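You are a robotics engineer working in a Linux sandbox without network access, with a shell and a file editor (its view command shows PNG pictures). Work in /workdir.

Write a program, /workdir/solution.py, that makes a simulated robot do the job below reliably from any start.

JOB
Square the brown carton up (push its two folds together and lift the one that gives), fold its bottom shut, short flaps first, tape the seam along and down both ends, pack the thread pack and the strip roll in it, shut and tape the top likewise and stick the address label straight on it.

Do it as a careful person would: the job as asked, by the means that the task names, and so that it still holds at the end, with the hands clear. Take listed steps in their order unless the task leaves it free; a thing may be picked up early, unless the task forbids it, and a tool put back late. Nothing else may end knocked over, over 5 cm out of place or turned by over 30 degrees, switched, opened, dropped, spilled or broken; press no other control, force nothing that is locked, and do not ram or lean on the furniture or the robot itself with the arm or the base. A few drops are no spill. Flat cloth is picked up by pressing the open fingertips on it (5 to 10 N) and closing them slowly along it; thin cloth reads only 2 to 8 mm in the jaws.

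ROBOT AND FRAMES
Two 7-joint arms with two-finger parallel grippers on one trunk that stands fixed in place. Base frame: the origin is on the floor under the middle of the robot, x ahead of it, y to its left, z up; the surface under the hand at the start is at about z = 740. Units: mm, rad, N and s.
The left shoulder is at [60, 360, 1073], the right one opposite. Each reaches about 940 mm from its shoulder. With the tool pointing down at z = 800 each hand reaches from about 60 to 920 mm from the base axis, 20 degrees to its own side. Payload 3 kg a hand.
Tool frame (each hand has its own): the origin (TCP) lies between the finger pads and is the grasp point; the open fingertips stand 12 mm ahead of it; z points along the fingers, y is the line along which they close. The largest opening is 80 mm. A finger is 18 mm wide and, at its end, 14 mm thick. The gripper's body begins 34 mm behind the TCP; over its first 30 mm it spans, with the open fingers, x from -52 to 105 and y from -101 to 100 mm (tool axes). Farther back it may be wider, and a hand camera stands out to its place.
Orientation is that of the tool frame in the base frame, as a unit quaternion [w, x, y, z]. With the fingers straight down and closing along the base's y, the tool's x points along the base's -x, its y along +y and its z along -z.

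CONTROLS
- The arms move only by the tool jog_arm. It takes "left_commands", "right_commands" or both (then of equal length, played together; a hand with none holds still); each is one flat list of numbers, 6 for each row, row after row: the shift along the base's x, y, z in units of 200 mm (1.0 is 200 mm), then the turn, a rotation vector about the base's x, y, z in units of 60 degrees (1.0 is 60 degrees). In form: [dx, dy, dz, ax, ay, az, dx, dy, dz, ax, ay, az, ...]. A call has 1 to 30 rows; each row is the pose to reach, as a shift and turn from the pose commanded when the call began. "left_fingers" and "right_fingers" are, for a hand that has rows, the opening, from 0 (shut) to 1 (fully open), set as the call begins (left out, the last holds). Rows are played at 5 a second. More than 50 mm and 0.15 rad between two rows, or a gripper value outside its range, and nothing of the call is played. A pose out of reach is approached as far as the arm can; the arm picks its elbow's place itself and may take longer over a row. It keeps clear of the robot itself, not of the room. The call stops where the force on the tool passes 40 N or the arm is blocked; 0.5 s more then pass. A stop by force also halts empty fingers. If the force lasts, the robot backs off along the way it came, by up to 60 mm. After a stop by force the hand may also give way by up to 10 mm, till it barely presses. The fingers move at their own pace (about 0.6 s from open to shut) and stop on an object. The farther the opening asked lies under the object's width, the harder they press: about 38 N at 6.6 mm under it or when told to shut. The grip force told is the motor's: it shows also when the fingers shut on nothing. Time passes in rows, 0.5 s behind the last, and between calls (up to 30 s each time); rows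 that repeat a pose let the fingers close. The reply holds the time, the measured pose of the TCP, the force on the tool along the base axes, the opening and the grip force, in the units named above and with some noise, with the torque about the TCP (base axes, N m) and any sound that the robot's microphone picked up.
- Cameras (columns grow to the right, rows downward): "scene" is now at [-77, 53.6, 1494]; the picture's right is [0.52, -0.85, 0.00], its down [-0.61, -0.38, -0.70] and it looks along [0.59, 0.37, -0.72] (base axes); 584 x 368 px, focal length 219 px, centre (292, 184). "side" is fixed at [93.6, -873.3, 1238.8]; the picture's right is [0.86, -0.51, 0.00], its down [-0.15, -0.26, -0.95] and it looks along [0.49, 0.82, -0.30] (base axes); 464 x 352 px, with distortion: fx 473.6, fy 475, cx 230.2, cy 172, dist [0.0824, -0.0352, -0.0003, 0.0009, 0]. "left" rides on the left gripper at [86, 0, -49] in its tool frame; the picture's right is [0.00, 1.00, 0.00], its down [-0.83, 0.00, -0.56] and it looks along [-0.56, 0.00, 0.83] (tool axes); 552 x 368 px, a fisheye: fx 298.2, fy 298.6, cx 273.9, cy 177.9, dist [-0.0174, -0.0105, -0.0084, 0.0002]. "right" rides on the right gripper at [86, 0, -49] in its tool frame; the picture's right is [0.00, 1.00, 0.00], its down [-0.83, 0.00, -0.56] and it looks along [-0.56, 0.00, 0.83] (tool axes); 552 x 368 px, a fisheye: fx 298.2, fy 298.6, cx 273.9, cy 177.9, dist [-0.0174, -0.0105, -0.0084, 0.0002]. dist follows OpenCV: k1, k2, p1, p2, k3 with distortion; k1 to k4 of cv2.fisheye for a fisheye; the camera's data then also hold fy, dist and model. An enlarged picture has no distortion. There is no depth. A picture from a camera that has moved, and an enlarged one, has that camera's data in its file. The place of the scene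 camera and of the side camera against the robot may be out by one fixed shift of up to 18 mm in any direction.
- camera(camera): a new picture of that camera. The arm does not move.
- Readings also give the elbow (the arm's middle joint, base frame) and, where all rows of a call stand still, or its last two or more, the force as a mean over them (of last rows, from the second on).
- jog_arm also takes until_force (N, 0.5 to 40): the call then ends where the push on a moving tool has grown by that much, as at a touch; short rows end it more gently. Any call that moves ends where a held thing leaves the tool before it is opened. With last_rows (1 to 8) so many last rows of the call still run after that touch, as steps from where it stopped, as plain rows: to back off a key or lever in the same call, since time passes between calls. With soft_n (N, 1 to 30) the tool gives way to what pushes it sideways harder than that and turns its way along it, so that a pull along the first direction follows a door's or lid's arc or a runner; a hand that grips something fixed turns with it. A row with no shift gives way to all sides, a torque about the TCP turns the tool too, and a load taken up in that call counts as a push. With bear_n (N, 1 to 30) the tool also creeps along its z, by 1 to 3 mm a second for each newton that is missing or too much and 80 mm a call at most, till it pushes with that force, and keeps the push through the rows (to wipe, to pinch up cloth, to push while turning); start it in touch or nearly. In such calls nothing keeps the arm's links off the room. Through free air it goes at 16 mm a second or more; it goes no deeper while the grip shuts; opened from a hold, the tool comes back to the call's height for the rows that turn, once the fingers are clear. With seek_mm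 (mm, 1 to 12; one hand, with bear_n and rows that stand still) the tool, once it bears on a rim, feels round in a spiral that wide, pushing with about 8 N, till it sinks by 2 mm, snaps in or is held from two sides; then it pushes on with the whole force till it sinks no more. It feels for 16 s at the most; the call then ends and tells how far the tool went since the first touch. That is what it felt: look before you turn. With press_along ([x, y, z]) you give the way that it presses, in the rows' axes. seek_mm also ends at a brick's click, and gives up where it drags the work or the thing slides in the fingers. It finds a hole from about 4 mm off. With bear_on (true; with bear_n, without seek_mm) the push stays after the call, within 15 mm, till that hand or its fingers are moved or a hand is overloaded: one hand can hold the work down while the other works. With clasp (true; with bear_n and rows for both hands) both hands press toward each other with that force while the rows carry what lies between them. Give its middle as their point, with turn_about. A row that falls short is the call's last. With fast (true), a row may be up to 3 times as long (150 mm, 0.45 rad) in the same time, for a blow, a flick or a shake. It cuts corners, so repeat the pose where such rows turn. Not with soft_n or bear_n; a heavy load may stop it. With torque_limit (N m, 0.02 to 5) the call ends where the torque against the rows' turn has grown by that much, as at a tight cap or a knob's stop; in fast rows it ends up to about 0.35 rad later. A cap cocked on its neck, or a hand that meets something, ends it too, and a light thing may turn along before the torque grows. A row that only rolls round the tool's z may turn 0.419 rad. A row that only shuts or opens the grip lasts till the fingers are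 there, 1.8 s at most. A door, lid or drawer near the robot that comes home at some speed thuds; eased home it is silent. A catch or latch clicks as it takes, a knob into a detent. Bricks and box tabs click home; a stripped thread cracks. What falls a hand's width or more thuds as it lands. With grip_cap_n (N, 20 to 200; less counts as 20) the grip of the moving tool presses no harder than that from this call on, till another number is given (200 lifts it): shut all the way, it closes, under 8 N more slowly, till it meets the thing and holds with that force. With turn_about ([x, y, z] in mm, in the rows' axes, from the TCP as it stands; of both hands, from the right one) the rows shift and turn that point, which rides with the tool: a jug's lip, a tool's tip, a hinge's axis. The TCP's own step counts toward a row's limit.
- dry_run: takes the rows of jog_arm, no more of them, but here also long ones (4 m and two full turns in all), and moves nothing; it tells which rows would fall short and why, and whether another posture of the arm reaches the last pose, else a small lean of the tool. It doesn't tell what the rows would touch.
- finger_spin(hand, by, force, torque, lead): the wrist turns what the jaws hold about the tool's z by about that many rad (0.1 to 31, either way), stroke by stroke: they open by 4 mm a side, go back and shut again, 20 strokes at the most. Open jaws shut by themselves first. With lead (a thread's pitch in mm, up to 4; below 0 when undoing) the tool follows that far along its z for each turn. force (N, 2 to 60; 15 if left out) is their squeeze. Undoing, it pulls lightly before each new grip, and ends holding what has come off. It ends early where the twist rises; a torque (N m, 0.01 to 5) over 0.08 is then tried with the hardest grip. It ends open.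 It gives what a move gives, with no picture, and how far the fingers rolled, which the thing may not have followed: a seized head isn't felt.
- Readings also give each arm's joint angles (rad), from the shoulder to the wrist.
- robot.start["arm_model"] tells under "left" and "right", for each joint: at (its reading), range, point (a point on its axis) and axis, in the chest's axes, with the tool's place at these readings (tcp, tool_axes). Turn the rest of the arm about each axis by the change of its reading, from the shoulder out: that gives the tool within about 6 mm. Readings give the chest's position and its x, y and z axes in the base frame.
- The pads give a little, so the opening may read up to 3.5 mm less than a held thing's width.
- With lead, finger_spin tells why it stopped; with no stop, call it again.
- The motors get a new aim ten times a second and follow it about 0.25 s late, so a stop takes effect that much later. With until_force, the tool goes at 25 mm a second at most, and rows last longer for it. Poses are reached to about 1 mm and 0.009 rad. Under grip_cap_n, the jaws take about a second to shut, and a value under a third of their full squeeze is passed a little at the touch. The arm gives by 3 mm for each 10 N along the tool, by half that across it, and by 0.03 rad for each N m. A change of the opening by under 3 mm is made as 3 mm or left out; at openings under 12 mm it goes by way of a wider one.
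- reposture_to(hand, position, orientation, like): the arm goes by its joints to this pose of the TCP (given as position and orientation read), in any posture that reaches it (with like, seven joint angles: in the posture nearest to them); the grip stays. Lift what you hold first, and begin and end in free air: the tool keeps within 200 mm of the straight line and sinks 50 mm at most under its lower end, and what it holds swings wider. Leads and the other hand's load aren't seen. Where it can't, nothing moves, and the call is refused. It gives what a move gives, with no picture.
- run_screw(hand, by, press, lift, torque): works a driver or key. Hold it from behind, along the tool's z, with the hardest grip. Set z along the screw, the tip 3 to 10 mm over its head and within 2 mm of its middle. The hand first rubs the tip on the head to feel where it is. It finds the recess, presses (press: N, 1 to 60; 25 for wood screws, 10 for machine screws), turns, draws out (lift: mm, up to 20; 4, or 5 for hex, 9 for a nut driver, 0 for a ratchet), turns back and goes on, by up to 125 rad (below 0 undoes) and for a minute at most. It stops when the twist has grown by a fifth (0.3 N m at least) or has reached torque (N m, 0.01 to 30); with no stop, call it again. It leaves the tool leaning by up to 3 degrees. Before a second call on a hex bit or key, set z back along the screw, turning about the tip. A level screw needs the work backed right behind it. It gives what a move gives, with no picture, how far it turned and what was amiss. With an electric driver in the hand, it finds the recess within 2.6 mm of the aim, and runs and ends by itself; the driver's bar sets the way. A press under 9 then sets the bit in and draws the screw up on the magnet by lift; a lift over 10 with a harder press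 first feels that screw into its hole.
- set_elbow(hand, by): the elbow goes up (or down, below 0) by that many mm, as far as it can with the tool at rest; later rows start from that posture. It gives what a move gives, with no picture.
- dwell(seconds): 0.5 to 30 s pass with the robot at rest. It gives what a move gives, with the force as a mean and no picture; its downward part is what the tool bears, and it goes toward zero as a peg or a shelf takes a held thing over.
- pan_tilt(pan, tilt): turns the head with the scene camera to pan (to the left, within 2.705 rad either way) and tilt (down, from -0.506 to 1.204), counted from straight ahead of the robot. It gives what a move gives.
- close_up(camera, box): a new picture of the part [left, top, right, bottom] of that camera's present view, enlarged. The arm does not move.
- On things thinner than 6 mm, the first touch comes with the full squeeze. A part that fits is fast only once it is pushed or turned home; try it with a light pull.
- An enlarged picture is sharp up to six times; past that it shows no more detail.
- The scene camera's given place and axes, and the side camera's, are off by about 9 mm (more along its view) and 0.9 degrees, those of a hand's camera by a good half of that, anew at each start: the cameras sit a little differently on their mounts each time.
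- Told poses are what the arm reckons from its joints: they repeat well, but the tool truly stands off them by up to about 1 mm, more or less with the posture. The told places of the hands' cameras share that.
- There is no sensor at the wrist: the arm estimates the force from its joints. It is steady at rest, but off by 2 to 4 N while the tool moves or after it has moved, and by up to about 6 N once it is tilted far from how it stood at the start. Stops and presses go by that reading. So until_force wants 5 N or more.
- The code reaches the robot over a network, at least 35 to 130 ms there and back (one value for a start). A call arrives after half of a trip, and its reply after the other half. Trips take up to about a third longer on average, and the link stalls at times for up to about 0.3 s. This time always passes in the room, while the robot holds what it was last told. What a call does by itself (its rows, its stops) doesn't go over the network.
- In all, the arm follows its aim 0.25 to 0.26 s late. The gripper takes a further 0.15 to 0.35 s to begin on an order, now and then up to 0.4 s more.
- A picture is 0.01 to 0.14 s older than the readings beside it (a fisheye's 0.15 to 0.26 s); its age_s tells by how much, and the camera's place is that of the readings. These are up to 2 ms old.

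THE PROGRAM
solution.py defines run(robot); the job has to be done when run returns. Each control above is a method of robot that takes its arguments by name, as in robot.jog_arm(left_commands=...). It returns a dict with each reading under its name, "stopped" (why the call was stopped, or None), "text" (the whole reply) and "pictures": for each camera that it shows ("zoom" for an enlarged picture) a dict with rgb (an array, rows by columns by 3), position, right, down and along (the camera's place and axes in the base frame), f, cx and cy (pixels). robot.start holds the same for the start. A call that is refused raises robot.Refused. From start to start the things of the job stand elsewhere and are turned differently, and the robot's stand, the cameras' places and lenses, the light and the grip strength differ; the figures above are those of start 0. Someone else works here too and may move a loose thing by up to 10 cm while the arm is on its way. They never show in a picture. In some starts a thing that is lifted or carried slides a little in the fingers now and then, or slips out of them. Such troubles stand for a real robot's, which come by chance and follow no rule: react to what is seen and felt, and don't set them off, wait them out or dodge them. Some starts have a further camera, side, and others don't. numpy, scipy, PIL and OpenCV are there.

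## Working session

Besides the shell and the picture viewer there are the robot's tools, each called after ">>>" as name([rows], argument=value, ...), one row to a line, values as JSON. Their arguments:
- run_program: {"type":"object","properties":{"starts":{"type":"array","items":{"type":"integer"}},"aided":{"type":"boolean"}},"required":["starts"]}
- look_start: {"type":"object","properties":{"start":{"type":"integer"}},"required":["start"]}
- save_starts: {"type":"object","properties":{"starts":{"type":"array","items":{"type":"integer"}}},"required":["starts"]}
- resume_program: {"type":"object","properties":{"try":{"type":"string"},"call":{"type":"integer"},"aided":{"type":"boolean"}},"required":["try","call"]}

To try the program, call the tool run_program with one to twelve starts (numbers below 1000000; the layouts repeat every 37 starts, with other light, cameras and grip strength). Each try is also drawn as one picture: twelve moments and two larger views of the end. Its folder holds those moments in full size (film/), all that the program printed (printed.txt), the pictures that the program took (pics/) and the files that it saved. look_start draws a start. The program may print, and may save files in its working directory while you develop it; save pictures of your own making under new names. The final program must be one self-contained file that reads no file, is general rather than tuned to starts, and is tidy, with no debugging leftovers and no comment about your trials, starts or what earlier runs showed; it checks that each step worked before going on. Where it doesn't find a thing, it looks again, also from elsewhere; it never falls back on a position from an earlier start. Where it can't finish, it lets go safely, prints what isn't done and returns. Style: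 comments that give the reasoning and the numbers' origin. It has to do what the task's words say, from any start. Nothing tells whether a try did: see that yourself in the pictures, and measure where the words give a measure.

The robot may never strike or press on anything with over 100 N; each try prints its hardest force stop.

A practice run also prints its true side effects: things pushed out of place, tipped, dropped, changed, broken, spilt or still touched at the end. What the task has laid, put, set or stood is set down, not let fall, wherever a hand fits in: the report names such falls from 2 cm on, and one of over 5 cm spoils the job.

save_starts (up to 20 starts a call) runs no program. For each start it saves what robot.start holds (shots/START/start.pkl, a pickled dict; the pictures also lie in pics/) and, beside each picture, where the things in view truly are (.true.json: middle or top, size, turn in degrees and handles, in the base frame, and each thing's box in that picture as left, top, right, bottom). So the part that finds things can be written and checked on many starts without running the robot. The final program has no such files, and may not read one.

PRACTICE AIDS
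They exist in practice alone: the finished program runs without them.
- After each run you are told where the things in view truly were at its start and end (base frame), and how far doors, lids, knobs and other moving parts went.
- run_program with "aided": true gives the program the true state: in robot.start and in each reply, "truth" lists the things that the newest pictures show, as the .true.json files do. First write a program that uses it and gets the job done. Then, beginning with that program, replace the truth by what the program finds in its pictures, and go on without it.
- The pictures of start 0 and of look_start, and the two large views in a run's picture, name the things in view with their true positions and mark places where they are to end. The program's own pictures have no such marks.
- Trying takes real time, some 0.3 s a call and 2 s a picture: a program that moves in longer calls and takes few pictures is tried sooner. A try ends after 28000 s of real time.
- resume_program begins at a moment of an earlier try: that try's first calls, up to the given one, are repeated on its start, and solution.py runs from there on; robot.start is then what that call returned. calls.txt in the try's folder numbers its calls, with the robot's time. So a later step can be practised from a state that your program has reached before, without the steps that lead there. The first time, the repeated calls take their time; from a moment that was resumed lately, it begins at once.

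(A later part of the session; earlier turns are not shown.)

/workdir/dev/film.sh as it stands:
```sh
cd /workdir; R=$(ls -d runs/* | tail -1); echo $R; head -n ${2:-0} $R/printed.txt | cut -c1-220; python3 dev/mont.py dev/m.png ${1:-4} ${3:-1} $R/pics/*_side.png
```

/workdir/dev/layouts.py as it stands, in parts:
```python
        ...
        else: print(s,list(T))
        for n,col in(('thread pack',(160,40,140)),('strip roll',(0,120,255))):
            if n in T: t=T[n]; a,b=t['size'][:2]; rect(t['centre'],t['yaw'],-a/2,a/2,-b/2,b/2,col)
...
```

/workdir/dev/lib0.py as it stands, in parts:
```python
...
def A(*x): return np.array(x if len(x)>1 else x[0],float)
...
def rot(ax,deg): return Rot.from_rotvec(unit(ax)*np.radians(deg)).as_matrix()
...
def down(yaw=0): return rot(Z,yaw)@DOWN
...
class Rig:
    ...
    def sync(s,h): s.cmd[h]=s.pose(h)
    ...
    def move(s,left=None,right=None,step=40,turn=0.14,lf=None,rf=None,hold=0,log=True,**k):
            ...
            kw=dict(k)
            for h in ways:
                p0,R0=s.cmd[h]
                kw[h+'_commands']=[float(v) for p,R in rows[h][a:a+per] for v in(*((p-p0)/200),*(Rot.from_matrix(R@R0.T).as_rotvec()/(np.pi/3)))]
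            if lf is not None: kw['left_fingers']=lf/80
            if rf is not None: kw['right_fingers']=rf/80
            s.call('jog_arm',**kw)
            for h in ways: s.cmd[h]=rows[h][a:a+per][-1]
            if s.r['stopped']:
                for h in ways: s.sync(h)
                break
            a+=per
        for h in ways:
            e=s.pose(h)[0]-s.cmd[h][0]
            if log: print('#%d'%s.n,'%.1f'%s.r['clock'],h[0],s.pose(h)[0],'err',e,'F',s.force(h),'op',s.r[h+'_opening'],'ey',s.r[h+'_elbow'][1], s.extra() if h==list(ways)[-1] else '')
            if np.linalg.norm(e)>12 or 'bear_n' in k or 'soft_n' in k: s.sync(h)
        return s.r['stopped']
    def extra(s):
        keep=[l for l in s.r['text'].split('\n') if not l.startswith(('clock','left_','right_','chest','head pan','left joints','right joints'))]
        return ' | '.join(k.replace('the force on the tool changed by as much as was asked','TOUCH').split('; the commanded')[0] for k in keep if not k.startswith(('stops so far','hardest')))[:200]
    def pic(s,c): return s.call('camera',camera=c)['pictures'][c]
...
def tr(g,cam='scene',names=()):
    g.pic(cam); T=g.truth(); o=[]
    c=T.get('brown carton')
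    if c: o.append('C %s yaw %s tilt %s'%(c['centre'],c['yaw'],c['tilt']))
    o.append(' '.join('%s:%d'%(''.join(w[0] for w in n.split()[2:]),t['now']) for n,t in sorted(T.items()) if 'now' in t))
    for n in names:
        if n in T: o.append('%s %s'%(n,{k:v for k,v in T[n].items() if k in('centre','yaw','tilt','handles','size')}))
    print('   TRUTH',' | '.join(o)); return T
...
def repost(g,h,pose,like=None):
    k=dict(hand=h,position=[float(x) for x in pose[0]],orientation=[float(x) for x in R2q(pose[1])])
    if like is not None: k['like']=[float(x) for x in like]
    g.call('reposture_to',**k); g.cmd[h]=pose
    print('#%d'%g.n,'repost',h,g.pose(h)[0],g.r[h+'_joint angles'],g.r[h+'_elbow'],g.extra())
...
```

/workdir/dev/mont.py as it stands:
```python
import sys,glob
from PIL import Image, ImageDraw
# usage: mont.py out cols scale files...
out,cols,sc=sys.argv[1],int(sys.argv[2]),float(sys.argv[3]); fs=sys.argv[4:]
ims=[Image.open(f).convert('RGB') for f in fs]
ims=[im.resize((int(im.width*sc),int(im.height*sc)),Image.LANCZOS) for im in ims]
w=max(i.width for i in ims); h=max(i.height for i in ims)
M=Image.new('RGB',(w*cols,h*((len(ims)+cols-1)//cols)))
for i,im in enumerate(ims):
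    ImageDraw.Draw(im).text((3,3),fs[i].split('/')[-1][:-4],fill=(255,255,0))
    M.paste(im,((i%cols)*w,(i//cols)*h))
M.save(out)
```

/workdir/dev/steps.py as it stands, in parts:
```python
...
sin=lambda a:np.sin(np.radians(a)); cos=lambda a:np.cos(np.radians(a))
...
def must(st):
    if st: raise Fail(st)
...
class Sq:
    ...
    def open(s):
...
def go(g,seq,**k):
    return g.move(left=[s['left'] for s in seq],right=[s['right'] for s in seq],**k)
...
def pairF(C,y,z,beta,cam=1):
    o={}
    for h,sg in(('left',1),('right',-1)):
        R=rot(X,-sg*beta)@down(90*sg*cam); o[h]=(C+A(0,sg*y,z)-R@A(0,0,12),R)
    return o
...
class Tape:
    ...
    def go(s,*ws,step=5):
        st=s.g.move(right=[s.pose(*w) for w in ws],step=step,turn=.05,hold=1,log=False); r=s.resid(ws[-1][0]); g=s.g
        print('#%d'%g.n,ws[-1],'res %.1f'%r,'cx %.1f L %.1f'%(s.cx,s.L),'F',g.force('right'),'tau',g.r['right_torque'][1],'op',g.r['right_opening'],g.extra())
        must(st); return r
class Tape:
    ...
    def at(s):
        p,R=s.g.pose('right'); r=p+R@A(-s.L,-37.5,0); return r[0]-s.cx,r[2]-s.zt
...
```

```bash
sh /workdir/dev/film.sh 3 8
```

```text
runs/046_start5
#3 repost right [ 614.4 -444.6 1069.8] [-0.438, 0.045, 0.291, 2.018, -0.016, 1.086, -0.745] [153.9, -378.0, 1384.8] 
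#5 327.3 r [ 615.  -444.4  770.2] err [0. 0. 0.] F [ 0.1  0.3 -2.5] op 22.1 ey -441.0 stopped in row 6 (right hand): TOUCH
#6 329.1 r [ 614.  -443.6  770.3] err [-1.   0.8  0.1] F [ 1.1 -0.1  1. ] op 49.9 ey -439.9 
   TRUTH C [524.0, 69.0, 856.0] yaw -180.0 tilt 90 | bbf:90 btf:1 bw:91 fbf:90 lbf:97 ltf:0 lw:88 rbf:95 rtf:0 rw:88 | red tape gun {'centre': [636.0, -409.0, 769.0], 'size': [307.0, 125.0, 58.0], 'yaw': 35.0, 'tilt': 0,
RESUME 8
#9 repost right [ 531.9 -149.4  965.8] [-0.148, 0.265, 0.185, 2.44, 1.738, 1.443, -1.143] [220.9, -368.8, 1357.1] 
#10 repost left [532.  144.2 965.6] [-0.059, 0.264, 0.105, 2.436, 1.756, 1.457, -1.143] [221.9, 361.1, 1357.0] 
#13 343.8 l [532.9  84.1 855.6] err [ 1.1  8.2 -0.4] F [-3.  14.2  4.9] op 49.6 ey 349.0 
```

View /workdir/dev/m.png

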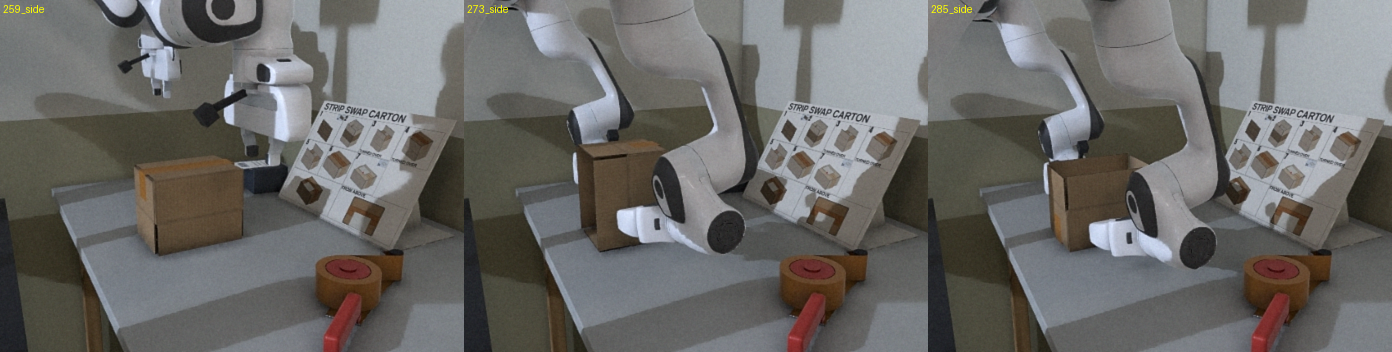

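```bash
cd /workdir; cat >> dev/steps.py <<'E'
def spread_tip(b,beta=45,r=50):
    """fingertip (outward, up) from the hinge that bends a long flap outward by b"""
    u=A(sin(beta),cos(beta)); w=A(cos(beta),-sin(beta)); d=A(sin(b),cos(b)); n=A(-cos(b),sin(b))
    if b<beta: return 70*d+1.75*n-np.interp(b,[0,beta],[13,70-r])*u-9*w
    return r*d+(1.75+9*abs(cos(b-beta)))*n
def fold_tip(a,beta=70,r=50):
    """fingertip (outward, up) from the hinge that holds a long flap at a (0 up, 90 shut) from outside"""
    u=A(sin(beta),cos(beta)); w=A(cos(beta),-sin(beta)); d=A(-sin(a),cos(a)); n=A(cos(a),sin(a))
    if a<-beta: return 70*d+1.75*n-(70-r)*u+9*w
    return r*d+(1.75+9*abs(cos(a+beta)))*n
def side(C,yz,beta): return pairF(C,71.75+yz[0],yz[1],beta)
E
cat > solution.py <<'E'
import sys,time; sys.path.insert(0,'/workdir/dev')
from steps import *
def run(robot):
    g=Rig(robot)
    try:
        C=A(499.5,30.5,833.75)
        go(g,[side(C,(70,20),80),side(C,(60,110),60),side(C,spread_tip(0)+A(-4,25),45)],lf=40,rf=40); 
        go(g,[side(C,spread_tip(0)+A(-4,0),45)],step=5,hold=1); tr(g)
        for bb in((0,10,20),(30,45,60),(75,90,105,120),(135,150)):
            st=go(g,[side(C,spread_tip(b),45) for b in bb],step=5,hold=1); tr(g)
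            must(st)
        g.pic('side')
        go(g,[side(C,spread_tip(b),45) for b in(135,120,105,90,75,60)]+[side(C,(120,120),45)],step=12,log=False); tr(g); g.pic('side')
        g.move(right=(A(480,-250,1000),None),log=False)
        repost(g,'left',(A(560,260,1000),down(0)),[0,0,0,2.3,0,1,0])
        print('RESUME',g.n)
        for name,yaw1,at,off in(('thread pack',0,(25,12),15),('strip roll',180,(-42,-8),0)):
            t=tr(g)[name]; yaw=(t['yaw']+90)%180-90 if off else 90
            P=A(*t['centre'][:2],789)-rot(Z,yaw)@X*off
            g.move(left=(P+Z*150,down(yaw)),lf=80,log=False)
            must(g.move(left=[(P+Z*30,None),(P,None)],step=15,log=False))
            g.move(left=(None,None),lf=0,grip_cap_n=20,hold=6); print(g.r['left_grip_force'])
            must(g.move(left=(P+Z*185,None),step=25))
            Q=A(C[0]+at[0],C[1]+at[1],806)
            must(g.move(left=(Q+A(0,0,170),down(yaw1)),step=25))
            must(g.move(left=(Q+Z*70,None),step=15)); tr(g,names=[name]); g.pic('side')
            g.move(left=(Q,None),step=4,until_force=12); tr(g,names=[name]); g.pic('side')
            g.move(left=(None,None),lf=g.r['left_opening']+10,hold=3)
            g.move(left=(Q+Z*170,None),step=15); tr(g,names=[name])
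        print('RESUME',g.n)
    except Fail as e: print('FAIL',e)
E
tail -1 runs/046_start5/calls.txt
```

```text
237 373.4 s camera
```

>>> resume_program(try="046_start5", call=237, aided=true)

```text
start 5: the program ran to its end; ended at 448 s after 48 calls; force stops 0; side effects: none; picture: runs/047_start5/film.png
truly, at the start (base frame, mm): brown carton middle [635.0, 34.0, 742.0], turned -87.0 degrees; thread pack middle [660.0, 242.0, 765.0], turned -135.0 degrees; brown carton inside top [595.0, 32.0, 813.0], turned -87.0 degrees; strip roll middle [649.0, 352.0, 765.0], turned -31.0 degrees; address label middle [835.0, 250.0, 815.0], turned -98.0 degrees; brown carton back wall middle [643.0, -106.0, 751.0], turned to 178.0 degrees (shut 90.0, open 0.0); brown carton right wall middle [644.0, -136.0, 744.0], turned to 2.0 degrees (shut 90.0, open 0.0); brown carton back bottom flap middle [562.0, -111.0, 751.0], turned to 0.0 degrees (shut 90.0, open 0.0); brown carton back top flap middle [724.0, -101.0, 751.0], turned to 0.0 degrees (shut 90.0, open 0.0); brown carton right bottom flap middle [567.0, -140.0, 744.0], turned to -0.0 degrees (shut 90.0, open 0.0); brown carton right top flap middle [722.0, -132.0, 744.0], turned to -0.0 degrees (shut 90.0, open 0.0); brown carton front bottom flap middle [554.0, 29.0, 742.0], turned to 0.0 degrees (shut 90.0, open 0.0); brown carton front top flap middle [716.0, 38.0, 742.0], turned to 0.0 degrees (shut 90.0, open 0.0); brown carton left wall middle [633.0, 64.0, 748.0], turned to 2.0 degrees (shut 90.0, open 0.0); brown carton left bottom flap middle [556.0, 59.0, 748.0], turned to 0.0 degrees (shut 90.0, open 0.0); brown carton left top flap middle [710.0, 68.0, 748.0], turned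 to 0.0 degrees (shut 90.0, open 0.0)
truly, at the end (base frame, mm): brown carton middle [499.0, 102.0, 787.0], turned 0.0 degrees; thread pack middle [541.0, 43.0, 775.0], turned 180.0 degrees; brown carton inside top [498.0, 30.0, 748.0], turned 0.0 degrees; strip roll middle [604.0, 282.0, 765.0], turned -29.0 degrees; address label middle [835.0, 250.0, 815.0], turned -98.0 degrees; brown carton front top flap middle [499.0, 137.0, 841.0], turned to -77.5 degrees (shut 90.0, open 0.0); brown carton right top flap middle [601.0, 30.0, 865.0], turned to -0.0 degrees (shut 90.0, open 0.0); brown carton left top flap middle [397.0, 31.0, 865.0], turned to 0.1 degrees (shut 90.0, open 0.0); brown carton right wall middle [601.0, 29.0, 787.0], turned to 88.9 degrees (shut 90.0, open 0.0); brown carton front bottom flap middle [498.0, 67.0, 742.0], turned to 90.6 degrees (shut 90.0, open 0.0); brown carton left wall middle [397.0, 31.0, 787.0], turned to 88.9 degrees (shut 90.0, open 0.0); brown carton back top flap middle [500.0, -76.0, 841.0], turned to -77.1 degrees (shut 90.0, open 0.0); brown carton right bottom flap middle [565.0, 29.0, 747.0], turned to 92.3 degrees (shut 90.0, open 0.0); brown carton back wall middle [500.0, -41.0, 787.0], turned to 91.1 degrees (shut 90.0, open 0.0); brown carton left bottom flap middle [433.0, 31.0, 749.0], turned to 95.0 degrees (shut 90.0, open 0.0); brown carton back bottom flap middle [500.0, -6.0, 742.0], turned to 90.5 degrees (shut 90.0, open 0.0)
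truly, parts that move: brown carton back wall turns from 90 (shut) to 0 (open) degrees: 178 at the start, 91.1 to 178 on the way, 91.1 at the end; brown carton right wall turns from 90 (shut) to 0 (open) degrees: 2 at the start, 2 to 88.9 on the way, 88.9 at the end; brown carton back bottom flap turns from 90 (shut) to 0 (open) degrees: 0 at the start, 0 to 90.6 on the way, 90.5 at the end; brown carton back top flap turns from 90 (shut) to 0 (open) degrees: 0 at the start, -146.6 to 1.2 on the way, -77.1 at the end; brown carton right bottom flap turns from 90 (shut) to 0 (open) degrees: -0 at the start, -0 to 95.1 on the way, 92.3 at the end; brown carton right top flap turns from 90 (shut) to 0 (open) degrees: -0 at the start, -0 to -0 on the way, -0 at the end; brown carton front bottom flap turns from 90 (shut) to 0 (open) degrees: 0 at the start, 0 to 90.7 on the way, 90.6 at the end; brown carton front top flap turns from 90 (shut) to 0 (open) degrees: 0 at the start, -146.9 to 0 on the way, -77.5 at the end
w:88 rbf:93 rtf:0 rw:88 | thread pack {'centre': [540.0, 43.0, 782.0], 'size': [105.0, 38.0, 50.0], 'yaw': 180.0, 'tilt': 0}
#30 420.2 l [524.6  42.7 806.5] err [0.1 0.2 0.5] F [-0.7  0.1  0. ] op 46.9 ey 267.1 
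#31 423.3 l [524.3  42.3 976.2] err [-0.2 -0.2  0.2] F [ 0.9  1.7 -0.1] op 46.9 ey 299.3 
   TRUTH C [499.0, 102.0, 787.0] yaw 0.0 tilt 90 | bbf:90 btf:-77 bw:91 fbf:90 ftf:-77 ltf:0 lw:88 rbf:92 rtf:0 rw:88 | thread pack {'centre': [541.0, 43.0, 775.0], 'size': [105.0, 38.0, 50.0], 'yaw': 180.0, 'tilt': 2}
   TRUTH C [499.0, 102.0, 787.0] yaw 0.0 tilt 90 | bbf:90 btf:-77 bw:91 fbf:90 ftf:-77 ltf:0 lw:88 rbf:92 rtf:0 rw:88
#36 434.4 l [648.9 352.3 788.6] err [-0.1  0.3 -0.4] F [0.5 1.1 0.5] op 0.0 ey 356.0 
23.5
#37 436.6 l [648.6 351.6 974.4] err [-0.4 -0.4  0.4] F [ 0.4 -0.3 -0.7] op 0.0 ey 356.0 
#38 441.0 l [534.3 154.9 974.6] err [ 76.8 132.4  -1.4] F [0.3 0.1 0.7] op 0.0 ey 36.0 left hand out of reach, approached as far as the arm can: row 10 (row 10: joint 2, 7 at its end (1 is at the shoulder); short by 9.0 mm and 0.035 rad)
#39 442.6 l [530.5 149.9 971.1] err [ 73.  127.4  95.1] F [ 1.2 -0.3 -0.3] op 0.0 ey 35.0 left hand out of reach, approached as far as the arm can: row 1 (row 1: joint 2, 7 at its end (1 is at the shoulder); short by 7.0 mm and 0.0 rad)
   TRUTH C [499.0, 102.0, 787.0] yaw 0.0 tilt 90 | bbf:90 btf:-77 bw:91 fbf:90 ftf:-77 ltf:0 lw:88 rtf:0 rw:88 | strip roll {'centre': [604.0, 282.0, 765.0], 'size': [54.0, 54.0, 51.0], 'yaw': -29.0, 'tilt': 0}
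#43 445.6 l [523.4 141.9 956.4] err [ 65.9 119.4 150.4] F [-0.6  1.6  1.3] op 0.0 ey 35.0 left hand out of reach, approached as far as the arm can: row 4 (row 4: joint 2, 7 at its end (1 is at the shoulder); short by 6.0 mm and 0.017 rad)
   TRUTH C [499.0, 102.0, 787.0] yaw 0.0 tilt 90 | bbf:90 btf:-77 bw:91 fbf:90 ftf:-77 ltf:0 lw:88 rtf:0 rw:88 | strip roll {'centre': [604.0, 282.0, 765.0], 'size': [54.0, 54.0, 51.0], 'yaw': -29.0, 'tilt': 0}
#46 447.4 l [523.4 142.1 956.4] err [0.  0.2 0. ] F [-0.4  1.5  0.6] op 10.0 ey 35.1 
#47 448.3 l [520.5 138.1 957.5] err [ 63.  115.6 -18.5] F [ 0.3  0.8 -0.1] op 10.0 ey 35.0 left hand out of reach, approached as far as the arm can: row 1 (row 1: joint 2, 7 at its end (1 is at the shoulder); short by 8.0 mm and 0.0 rad)
   TRUTH C [499.0, 102.0, 787.0] yaw 0.0 tilt 90 | bbf:90 btf:-77 bw:91 fbf:90 ftf:-77 ltf:0 lw:88 rtf:0 rw:88 | strip roll {'centre': [604.0, 282.0, 765.0], 'size': [54.0, 54.0, 51.0], 'yaw': -29.0, 'tilt': 0}
RESUME 48
```

```bash
sh /workdir/dev/film.sh 3 28
```

```text
runs/047_start5
#1 375.9 l [499.9  89.6 934.8] err [0.4 0.2 0.4] F [-1.8 -0.9  2.6] op 40.0 ey 322.9 
#1 375.9 r [499.8 -28.6 934. ] err [ 0.3 -0.2 -0.4] F [ 1.4 -0.6  2. ] op 40.0 ey -308.9 
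#2 377.7 l [499.9  89.9 908.7] err [ 0.4  0.5 -0.7] F [-1.4 -1.8  2. ] op 40.0 ey 320.9 
#2 377.7 r [499.8 -28.6 909. ] err [ 0.3 -0.2 -0.4] F [2.1 0.3 1.2] op 40.0 ey -305.0 
   TRUTH C [499.0, 102.0, 787.0] yaw 0.0 tilt 90 | bbf:90 btf:0 bw:91 fbf:90 ftf:0 ltf:0 lw:88 rbf:93 rtf:0 rw:88
#4 380.1 l [499.8 115.  905.7] err [ 0.3 -0.3  2.1] F [-1.8 -4.3  7.5] op 40.0 ey 327.0 
#4 380.1 r [499.6 -52.7 906.4] err [0.1 1.6 2.8] F [0.1 3.  8. ] op 40.0 ey -312.2 
   TRUTH C [499.0, 103.0, 787.0] yaw 0.0 tilt 90 | bbf:90 btf:-16 bw:91 fbf:90 ftf:-17 ltf:0 lw:88 rbf:93 rtf:0 rw:88
#6 383.0 l [499.6 148.1 877.5] err [ 0.1 -0.7  1.2] F [-1.  -4.   6.8] op 40.0 ey 333.9 
#6 383.0 r [499.8 -86.2 877.9] err [0.3 1.6 1.6] F [0.  3.8 5.4] op 40.0 ey -317.9 
   TRUTH C [499.0, 103.0, 787.0] yaw 0.0 tilt 90 | bbf:90 btf:-56 bw:91 fbf:90 ftf:-57 ltf:0 lw:88 rbf:93 rtf:0 rw:88
#8 386.8 l [499.7 156.5 821.3] err [0.2 0.4 0.5] F [-1.6 -3.2  3.8] op 40.0 ey 333.8 
#8 386.8 r [500.4 -94.9 822.1] err [0.9 0.2 1.3] F [1.  0.2 6.1] op 40.0 ey -316.0 
   TRUTH C [499.0, 103.0, 787.0] yaw 0.0 tilt 90 | bbf:90 btf:-118 bw:91 fbf:90 ftf:-119 ltf:0 lw:88 rbf:93 rtf:0 rw:88
#10 389.1 l [499.9 141.4 802.2] err [0.4 2.1 1.2] F [-4.3  0.3  8.3] op 40.0 ey 327.8 
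#10 389.1 r [500.7 -79.4 802.5] err [ 1.2 -1.1  1.5] F [-2.2 -2.   6.6] op 40.0 ey -308.9 
   TRUTH C [499.0, 103.0, 787.0] yaw 0.0 tilt 90 | bbf:90 btf:-146 bw:91 fbf:90 ftf:-146 ltf:0 lw:88 rbf:93 rtf:0 rw:88
   TRUTH C [498.0, 102.0, 787.0] yaw 0.0 tilt 90 | bbf:90 btf:-77 bw:91 fbf:90 ftf:-77 ltf:0 lw:88 rbf:93 rtf:0 rw:88
#17 repost left [560.4 259.9 999.7] [-0.002, -0.024, 0.199, 2.295, 0.007, 0.867, 0.187] [133.1, 344.1, 1391.0] 
RESUME 17
   TRUTH C [498.0, 102.0, 787.0] yaw 0.0 tilt 90 | bbf:90 btf:-77 bw:91 fbf:90 ftf:-77 ltf:0 lw:88 rbf:93 rtf:0 rw:88
#21 406.6 l [649.6 231.1 789.4] err [ 0.2 -0.3  0.4] F [ 0.9  0.3 -0.2] op 37.0 ey 324.1 
18.6
#22 408.9 l [649.2 231.5 973.9] err [-0.2  0.1 -0.1] F [-0.7  0.4 -0.5] op 37.0 ey 334.1 
#23 411.7 l [524.6  41.9 975.9] err [ 0.1 -0.6 -0.1] F [0.1 0.9 1.1] op 37.0 ey 299.0 
#24 413.7 l [524.5  42.5 875.9] err [ 0.   0.  -0.1] F [ 0.9 -0.3  0.7] op 37.0 ey 283.1 
   TRUTH C [499.0, 102.0, 787.0] yaw 0.0 tilt 90 | bbf:90 btf:-77 bw:91 fbf:90 ftf:-77 ltf:0 lw:88 rbf:93 rtf:0 rw:88 | thread pack {'centre': [540.0, 43.0, 851.0], 'size': [105.0, 38.0, 50.0], 'yaw': 180.0, 'tilt': 0}
#27 418.2 l [524.7  42.8 806.5] err [0.2 0.3 0.5] F [-0.5  0.5  0.3] op 37.0 ey 267.1 
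```

View /workdir/dev/m.png

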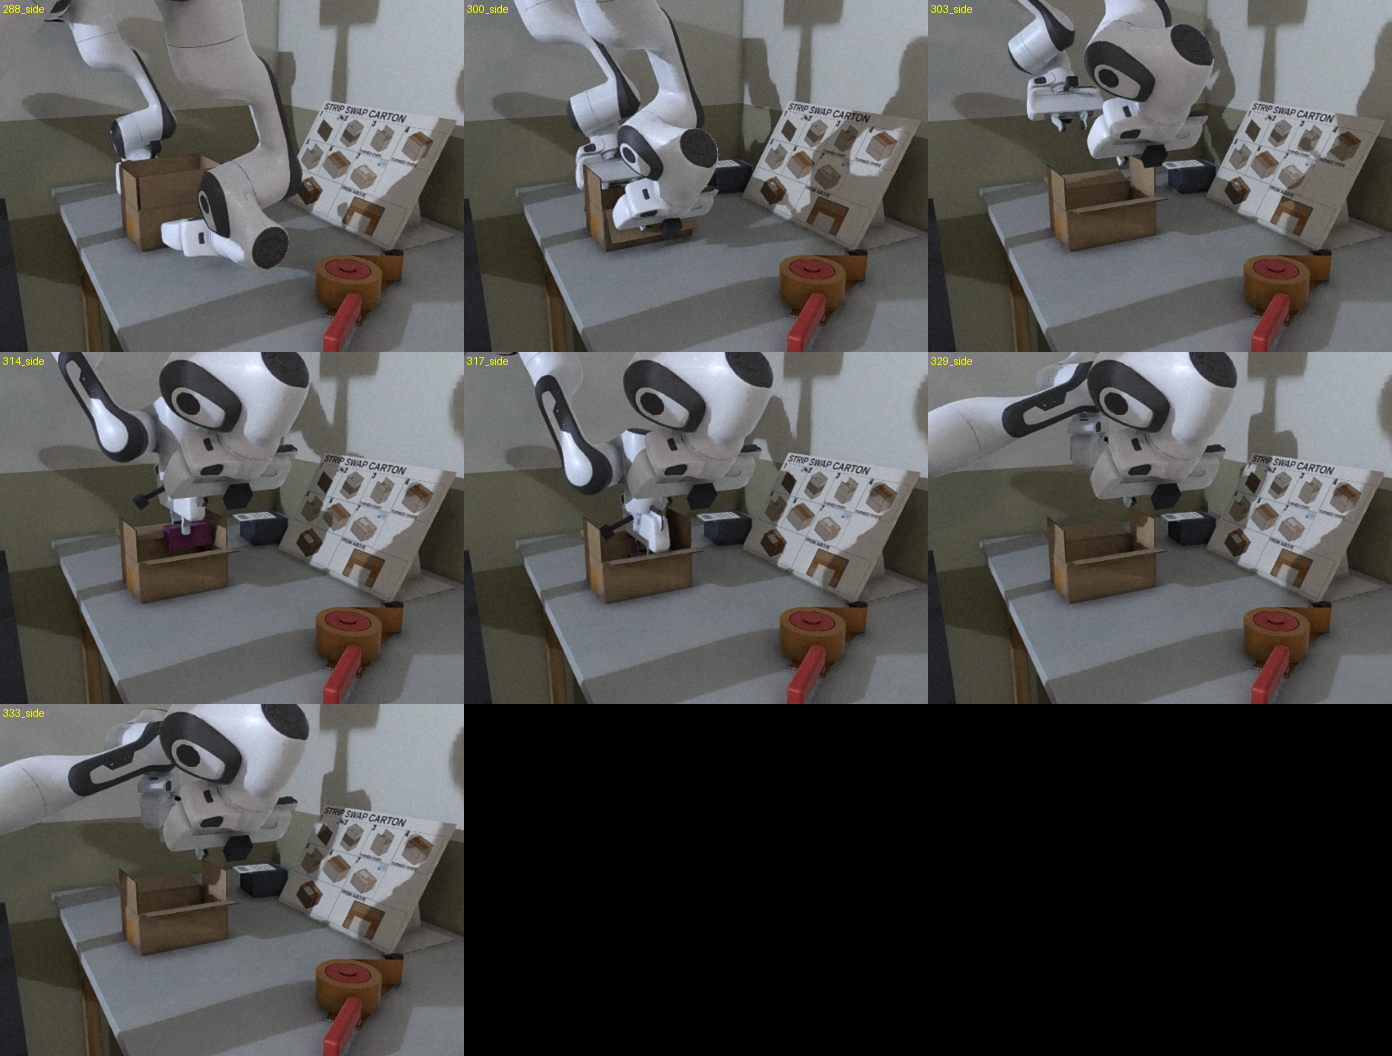

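```bash
cd /workdir; cat >> dev/steps.py <<'E'
def ends(C,x,z):
    """straddling hands at the two ends along x; left far, right near"""
    return {'left':(C+A(x+40,0,z+12),down(-90)),'right':(C+A(-x-40,0,z+12),down(90))}
E
cat > solution.py <<'E'
import sys,time; sys.path.insert(0,'/workdir/dev')
from steps import *
def run(robot):
    g=Rig(robot)
    try:
        C=A(498.5,30.5,833.75)
        for name,yaw1,at,off in(('strip roll',-179.9,(-42,-8),0),):
            t=tr(g)[name]; yaw=-90
            P=A(*t['centre'][:2],789)
            g.move(left=(P+Z*200,down(yaw)),lf=80,log=False)
            for dz in(150,100,60,30):
                g.move(left=(P+Z*dz,down(yaw)),lf=80,log=False); t=tr(g,'left',[name])[name]; P=A(*t['centre'][:2],789)
            must(g.move(left=[(P+Z*30,None),(P,None)],step=15,log=False))
            g.move(left=(None,None),lf=0,grip_cap_n=20,hold=6); print(g.r['left_grip_force'])
            must(g.move(left=(P+Z*185,None),step=25))
            Q=A(C[0]+at[0],C[1]+at[1],806)
            must(g.move(left=(Q+A(12,0,170),down(yaw1)),step=25))
            must(g.move(left=(Q+A(12,0,48),None),step=15)); tr(g,names=[name])
            g.move(left=[(Q+Z*44,None),(Q,None)],step=4,until_force=12); tr(g,names=[name]); g.pic('side')
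            g.move(left=(None,None),lf=g.r['left_opening']+10,hold=3)
            g.move(left=[(Q+Z*44,None),(Q+A(12,0,50),None),(Q+A(12,0,170),None)],step=15); tr(g,names=[name,'thread pack'])
        print('RESUME',g.n)
        K=C+Z*2.5
        g.move(left=ends(K,130,130)['left'],log=False)
        go(g,[ends(K,130,130),ends(K,130,40)],lf=80,rf=80)
        for w in([(95,38),(82,33)],[(82,10)],[(82,-5)],[(82,-12)],[(82,-18)],[(82,-23)]):
            st=go(g,[ends(K,*v) for v in w],step=5,hold=1); tr(g)
        g.pic('side')
        go(g,[ends(K,82,30),ends(K,100,90)],step=12,log=False); tr(g)
        g.move(left=(C+A(0,250,170),down(-90)),log=False)
        g.move(right=[(C+A(0,-40,110),None),(C+A(0,-40,60),None)],log=False)
        for z in(40,25,15,10):
            g.move(right=(C+A(0,-40,z),None),step=5,hold=1); tr(g)
        g.pic('side'); print('RESUME',g.n)
    except Fail as e: print('FAIL',e)
E
grep -n "" runs/047_start5/printed.txt | sed -n 30,36p | cut -c1-100; sed -n 266,270p runs/047_start5/calls.txt
```

```text
30:#30 420.2 l [524.6  42.7 806.5] err [0.1 0.2 0.5] F [-0.7  0.1  0. ] op 46.9 ey 267.1 
31:#31 423.3 l [524.3  42.3 976.2] err [-0.2 -0.2  0.2] F [ 0.9  1.7 -0.1] op 46.9 ey 299.3 
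32:   TRUTH C [499.0, 102.0, 787.0] yaw 0.0 tilt 90 | bbf:90 btf:-77 bw:91 fbf:90 ftf:-77 ltf:0 lw:8
33:   TRUTH C [499.0, 102.0, 787.0] yaw 0.0 tilt 90 | bbf:90 btf:-77 bw:91 fbf:90 ftf:-77 ltf:0 lw:8
34:#36 434.4 l [648.9 352.3 788.6] err [-0.1  0.3 -0.4] F [0.5 1.1 0.5] op 0.0 ey 356.0 
35:23.5
36:#37 436.6 l [648.6 351.6 974.4] err [-0.4 -0.4  0.4] F [ 0.4 -0.3 -0.7] op 0.0 ey 356.0 
266 418.4 s camera
267 420.2 s jog_arm
268 423.3 s jog_arm
269 423.4 s camera
270 423.5 s camera
```

>>> resume_program(try="047_start5", call=269, aided=true)

```text
start 5: the program ran to its end; ended at 482 s after 56 calls; force stops 0; side effects: none; picture: runs/048_start5/film.png
truly, at the start (base frame, mm): brown carton middle [635.0, 34.0, 742.0], turned -87.0 degrees; thread pack middle [660.0, 242.0, 765.0], turned -135.0 degrees; brown carton inside top [595.0, 32.0, 813.0], turned -87.0 degrees; strip roll middle [649.0, 352.0, 765.0], turned -31.0 degrees; address label middle [835.0, 250.0, 815.0], turned -98.0 degrees; brown carton back wall middle [643.0, -106.0, 751.0], turned to 178.0 degrees (shut 90.0, open 0.0); brown carton right wall middle [644.0, -136.0, 744.0], turned to 2.0 degrees (shut 90.0, open 0.0); brown carton back bottom flap middle [562.0, -111.0, 751.0], turned to 0.0 degrees (shut 90.0, open 0.0); brown carton back top flap middle [724.0, -101.0, 751.0], turned to 0.0 degrees (shut 90.0, open 0.0); brown carton right bottom flap middle [567.0, -140.0, 744.0], turned to -0.0 degrees (shut 90.0, open 0.0); brown carton right top flap middle [722.0, -132.0, 744.0], turned to -0.0 degrees (shut 90.0, open 0.0); brown carton front bottom flap middle [554.0, 29.0, 742.0], turned to 0.0 degrees (shut 90.0, open 0.0); brown carton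 front top flap middle [716.0, 38.0, 742.0], turned to 0.0 degrees (shut 90.0, open 0.0); brown carton left wall middle [633.0, 64.0, 748.0], turned to 2.0 degrees (shut 90.0, open 0.0); brown carton left bottom flap middle [556.0, 59.0, 748.0], turned to 0.0 degrees (shut 90.0, open 0.0); brown carton left top flap middle [710.0, 68.0, 748.0], turned to 0.0 degrees (shut 90.0, open 0.0)
truly, at the end (base frame, mm): brown carton middle [475.0, 133.0, 787.0], turned 3.0 degrees; thread pack middle [520.0, 76.0, 774.0], turned -177.0 degrees; brown carton inside top [479.0, 61.0, 748.0], turned 3.0 degrees; strip roll middle [437.0, 51.0, 775.0], turned -116.0 degrees; address label middle [835.0, 250.0, 815.0], turned -98.0 degrees; brown carton back top flap middle [487.0, -45.0, 841.0], turned to -77.1 degrees (shut 90.0, open 0.0); brown carton left top flap middle [378.0, 56.0, 865.0], turned to 0.1 degrees (shut 90.0, open 0.0); brown carton back wall middle [485.0, -11.0, 787.0], turned to 91.1 degrees (shut 90.0, open 0.0); brown carton front top flap middle [473.0, 168.0, 841.0], turned to -77.4 degrees (shut 90.0, open 0.0); brown carton left wall middle [378.0, 56.0, 787.0], turned to 88.9 degrees (shut 90.0, open 0.0); brown carton back bottom flap middle [483.0, 25.0, 742.0], turned to 90.4 degrees (shut 90.0, open 0.0); brown carton right top flap middle [581.0, 67.0, 865.0], turned to 0.6 degrees (shut 90.0, open 0.0); brown carton left bottom flap middle [414.0, 58.0, 747.0], turned to 92.0 degrees (shut 90.0, open 0.0); brown carton right wall middle [582.0, 66.0, 787.0], turned to 88.9 degrees (shut 90.0, open 0.0); brown carton front bottom flap middle [477.0, 97.0, 742.0], turned to 90.5 degrees (shut 90.0, open 0.0); brown carton right bottom flap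 middle [546.0, 64.0, 747.0], turned to 91.5 degrees (shut 90.0, open 0.0)
truly, parts that move: brown carton back wall turns from 90 (shut) to 0 (open) degrees: 178 at the start, 91.1 to 178 on the way, 91.1 at the end; brown carton right wall turns from 90 (shut) to 0 (open) degrees: 2 at the start, 2 to 88.9 on the way, 88.9 at the end; brown carton back bottom flap turns from 90 (shut) to 0 (open) degrees: 0 at the start, 0 to 90.5 on the way, 90.4 at the end; brown carton back top flap turns from 90 (shut) to 0 (open) degrees: 0 at the start, -146.6 to 0.7 on the way, -77.1 at the end; brown carton right bottom flap turns from 90 (shut) to 0 (open) degrees: -0 at the start, -0 to 93.9 on the way, 91.5 at the end; brown carton right top flap turns from 90 (shut) to 0 (open) degrees: -0 at the start, -0 to 2.7 on the way, 0.6 at the end; brown carton front bottom flap turns from 90 (shut) to 0 (open) degrees: 0 at the start, 0 to 90.7 on the way, 90.5 at the end; brown carton front top flap turns from 90 (shut) to 0 (open) degrees: 0 at the start, -146.9 to 0 on the way, -77.4 at the end
0 | btf:-77 bw:91 fbf:90 ftf:-77 ltf:0 lw:88 rbf:92 rtf:0 rw:88
#38 470.9 l [645.6  30.4 912.2] err [25.1 -0.1 82. ] F [1.3 1.3 8.2] op 80.0 ey 276.1 
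#38 470.9 r [408.2 -83.3 930.9] err [  31.7 -113.8  100.6] F [0.5 0.2 1. ] op 80.0 ey -307.9 right hand out of reach, approached as far as the arm can: row 1 (row 1: joint 1, 7 at its end (1 is at the shoulder); short by 4.0 mm and 0.035 rad)
   TRUTH C [498.0, 102.0, 787.0] yaw 0.0 tilt 90 | btf:-77 bw:91 fbf:90 ftf:-77 ltf:0 lw:88 rbf:91 rtf:0 rw:88
#41 472.7 l [645.   30.3 911.6] err [24.5 -0.2 86.4] F [ 0.6  1.8 17.9] op 80.0 ey 276.0 
#41 472.7 r [407.  -82.9 931. ] err [  30.5 -113.4  105.8] F [0.7 0.3 2.2] op 80.0 ey -309.9 right hand out of reach, approached as far as the arm can: row 1 (row 1: joint 1, 7 at its end (1 is at the shoulder); short by 4.0 mm and 0.017 rad)
   TRUTH C [498.0, 102.0, 787.0] yaw 0.0 tilt 90 | btf:-77 bw:91 fbf:90 ftf:-77 ltf:0 lw:88 rbf:91 rtf:1 rw:88
   TRUTH C [498.0, 102.0, 787.0] yaw 0.0 tilt 90 | btf:-77 bw:91 fbf:90 ftf:-77 ltf:0 lw:88 rbf:91 rtf:2 rw:88
#48 478.1 r [417.3 -76.  932.5] err [-81.2 -66.5  58.8] F [ 0.1 -0.5  1.7] op 80.0 ey -316.1 right hand out of reach, approached as far as the arm can: row 2 (row 2: joint 1, 7 at its end (1 is at the shoulder); short by 6.0 mm and 0.0 rad)
   TRUTH C [475.0, 133.0, 787.0] yaw 3.0 tilt 90 | bbf:90 btf:-77 bw:91 fbf:90 ftf:-77 ltf:0 lw:88 rbf:91 rtf:0 rw:88
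#50 479.3 r [420.5 -74.6 931.1] err [-78.  -65.1  72.4] F [ 0.4 -0.9  0.5] op 80.0 ey -315.1 right hand out of reach, approached as far as the arm can: row 2 (row 2: joint 1, 7 at its end (1 is at the shoulder); short by 7.0 mm and 0.0 rad)
   TRUTH C [475.0, 133.0, 787.0] yaw 3.0 tilt 90 | bbf:90 btf:-77 bw:91 fbf:90 ftf:-77 ltf:0 lw:88 rbf:91 rtf:0 rw:88
#52 480.5 r [423.3 -73.3 930.2] err [-75.2 -63.8  81.5] F [0.3 0.7 1.3] op 80.0 ey -318.1 right hand out of reach, approached as far as the arm can: row 2 (row 2: joint 1, 7 at its end (1 is at the shoulder); short by 7.0 mm and 0.0 rad)
   TRUTH C [475.0, 133.0, 787.0] yaw 3.0 tilt 90 | bbf:90 btf:-77 bw:91 fbf:90 ftf:-77 ltf:0 lw:88 rbf:91 rtf:0 rw:88
#54 481.6 r [426.2 -71.8 928.9] err [-72.3 -62.3  85.1] F [0.  1.6 1.5] op 80.0 ey -318.2 right hand out of reach, approached as far as the arm can: row 2 (row 2: joint 1, 7 at its end (1 is at the shoulder); short by 7.0 mm and 0.0 rad)
   TRUTH C [475.0, 133.0, 787.0] yaw 3.0 tilt 90 | bbf:90 btf:-77 bw:91 fbf:90 ftf:-77 ltf:0 lw:88 rbf:91 rtf:0 rw:88
RESUME 56
```

```bash
sh /workdir/dev/film.sh 3 0; head -22 /workdir/runs/048_start5/printed.txt | sed 's/bbf.*rw:[0-9]*//' | cut -c1-200
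```

```text
runs/048_start5
   TRUTH C [499.0, 102.0, 787.0] yaw 0.0 tilt 90 | btf:-77 bw:91 ftf:-77 ltf:0 lw:88 rbf:92 rtf:0 rw:88
   TRUTH C [499.0, 102.0, 787.0] yaw 0.0 tilt 90 | btf:-77 bw:91 ftf:-77 ltf:0 lw:88 rbf:92 rtf:0 rw:88 | strip roll {'centre': [649.0, 352.0, 765.0], 'size': [54.0, 54.0, 51.0], 'yaw': -31.0, 'tilt':
   TRUTH C [499.0, 102.0, 787.0] yaw 0.0 tilt 90 | btf:-77 bw:91 ftf:-77 ltf:0 lw:88 rbf:92 rtf:0 rw:88 | strip roll {'centre': [649.0, 352.0, 765.0], 'size': [54.0, 54.0, 51.0], 'yaw': -31.0, 'tilt':
   TRUTH C [499.0, 102.0, 787.0] yaw 0.0 tilt 90 | btf:-77 bw:91 fbf:90 ftf:-77 ltf:0 lw:88 rbf:92 rtf:0 rw:88 | strip roll {'centre': [620.0, 307.0, 765.0], 'size': [54.0, 54.0, 51.0], 'yaw': -32.0, 
   TRUTH C [499.0, 102.0, 787.0] yaw 0.0 tilt 90 | btf:-77 bw:91 fbf:90 ftf:-77 ltf:0 lw:88 rbf:92 rtf:0 rw:88 | strip roll {'centre': [604.0, 281.0, 765.0], 'size': [54.0, 54.0, 51.0], 'yaw': -30.0, 
#12 436.2 l [604.5 281.7 788.8] err [ 0.5  0.7 -0.2] F [-0.9  0.5 -0.3] op 52.4 ey 358.9 
17.5
#13 438.4 l [604.5 281.5 973.5] err [ 0.5  0.5 -0.5] F [-0.4 -0.1 -0.5] op 52.4 ey 353.2 
#14 441.4 l [468.9  23.  975.2] err [ 0.4  0.5 -0.8] F [ 0.6 -0.5 -1.2] op 52.4 ey 304.0 
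#15 444.0 l [469.   22.6 853.7] err [ 0.5  0.1 -0.3] F [ 0.   1.5 -1.8] op 52.4 ey 289.9 
   TRUTH C [499.0, 102.0, 787.0] yaw 0.0 tilt 90 | btf:-77 bw:91 fbf:90 ftf:-77 ltf:0 lw:88 rbf:92 rtf:0 rw:88 | strip roll {'centre': [468.0, 23.0, 830.0], 'size': [54.0, 54.0, 51.0], 'yaw': -120.0, 
#17 447.7 l [457.3  23.  805.7] err [ 0.8  0.5 -0.3] F [1.  0.6 0.6] op 52.4 ey 277.8 
   TRUTH C [498.0, 102.0, 787.0] yaw 0.0 tilt 90 | btf:-80 bw:91 fbf:90 ftf:-77 ltf:0 lw:88 rtf:0 rw:88 | strip roll {'centre': [457.0, 23.0, 782.0], 'size': [54.0, 54.0, 51.0], 'yaw': -120.0, 'tilt':
#20 449.6 l [456.7  23.2 805.8] err [ 0.2  0.7 -0.2] F [ 1.1 -0.2 -0.3] op 62.2 ey 278.0 
#21 452.6 l [469.4  23.4 975.4] err [ 0.9  0.9 -0.6] F [0.3 1.7 0.8] op 62.2 ey 305.0 
   TRUTH C [498.0, 102.0, 787.0] yaw 0.0 tilt 90 | btf:-77 bw:91 fbf:90 ftf:-77 ltf:0 lw:88 rbf:92 rtf:0 rw:88 | strip roll {'centre': [455.0, 23.0, 776.0], 'size': [54.0, 54.0, 51.0], 'yaw': -119.0, 
RESUME 22
#24 458.3 l [668.3  30.6 977.7] err [-0.2  0.1 89.5] F [ 2.6  0.1 -1.2] op 80.0 ey 278.2 
#24 458.3 r [ 426.8 -149.6  992.3] err [  98.3 -180.1  104. ] F [1.3 0.3 2.2] op 80.0 ey -298.0 right hand out of reach, approached as far as the arm can: row 9 (row 9: joint 7 at its end (1 is at the
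#26 459.9 l [666.9  30.8 973.4] err [46.4  0.3 92.1] F [-0.2  0.2  0. ] op 80.0 ey 278.0 
#26 459.9 r [ 426.3 -149.3  989.4] err [  49.8 -179.8  108.1] F [1.6 0.1 1.8] op 80.0 ey -263.0 right hand out of reach, approached as far as the arm can: row 1 (row 1: joint 7 at its end (1 is at the
   TRUTH C [498.0, 102.0, 787.0] yaw 0.0 tilt 90 | btf:-77 bw:91 fbf:90 ftf:-77 ltf:0 lw:88 rbf:92 rtf:0 rw:88
```

```bash
cd /workdir; python3 - <<'E'
import re
s=open('dev/steps.py').read()
s=s.replace("'right':(C+A(-x-40,0,z+12),down(90))}","'right':(C+A(-x-40,0,z+12),down(-90))}")
s=s.replace("""o.append(' '.join""","""o.append(' '.join""")
open('dev/steps.py','w').write(s)
s=open('dev/lib0.py').read()
s=s.replace("""            if s.r['stopped']:
                for h in ways: s.sync(h)""","""            if 'out of reach' in s.r['text']: raise RuntimeError(s.extra())
            if s.r['stopped']:
                for h in ways: s.sync(h)""")
open('dev/lib0.py','w').write(s)
E
cat > solution.py <<'E'
import sys,time; sys.path.insert(0,'/workdir/dev')
from steps import *
def run(robot):
    g=Rig(robot)
    try:
        C=A(498.5,30.5,833.75)
        K=C-Z*4+Z*2.5
        g.move(left=ends(K,130,130)['left'],log=False)
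        repost(g,'right',(A(400,-200,1000),down(-90)),[0.4,0,0,2.4,0,0.9,-1.2])
        go(g,[ends(K,130,130),ends(K,130,40)],lf=80,rf=80)
        for w in([(95,38),(82,33)],[(82,10)],[(82,-5)],[(82,-12)],[(82,-18)],[(82,-23)]):
            st=go(g,[ends(K,*v) for v in w],step=5,hold=1); tr(g)
        g.pic('side')
        go(g,[ends(K,82,30),ends(K,100,90)],step=12,log=False); tr(g)
        g.move(right=(C+A(-50,-250,170),down(-90)),log=False)
        g.move(left=[(C+A(0,40,110),None),(C+A(0,40,60),None)],log=False)
        for z in(40,25,15,8):
            g.move(left=(C+A(0,40,z),None),step=5,hold=1); tr(g)
        g.pic('side'); print('RESUME',g.n)
        like=[0.1,0.4,0,2.4,1.6,1.3,0.3]
        repost(g,'right',side(C,(130,90),70)['right'],like)
        g.move(right=[side(C,(100,-8),70)['right'],side(C,fold_tip(-80)-A(0,8),70)['right']],rf=50,step=15,log=False)
        for aa in((-80,-70,-55,-40),(-20,0),(20,40),(55,70),(80,)):
            must(g.move(right=[side(C,fold_tip(a),70)['right'] for a in aa],step=6,hold=1)); tr(g)
        g.pic('side')
        g.move(left=[(C+A(0,40,60),None),(C+A(0,250,150),None)],step=20,log=False); tr(g)
        repost(g,'left',side(C,(130,90),70)['left'],like)
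        g.move(left=[side(C,(100,-8),70)['left'],side(C,fold_tip(-80)-A(0,8),70)['left']],lf=50,step=15,log=False)
        for aa in((-80,-70,-55,-40),(-20,0),(20,40),(55,70),(80,)):
            must(g.move(left=[side(C,fold_tip(a),70)['left'] for a in aa],step=6,hold=1)); tr(g)
        go(g,[side(C,fold_tip(92,r=42),70)],step=4,hold=2); tr(g); g.pic('side')
        go(g,[pairF(C,45,45,70),pairF(C,100,70,70),pairF(C,200,120,70)],step=15,log=False); tr(g); g.pic('side')
        print('RESUME',g.n)
    except Fail as e: print('FAIL',e)
E
```

```text
(no output)
```

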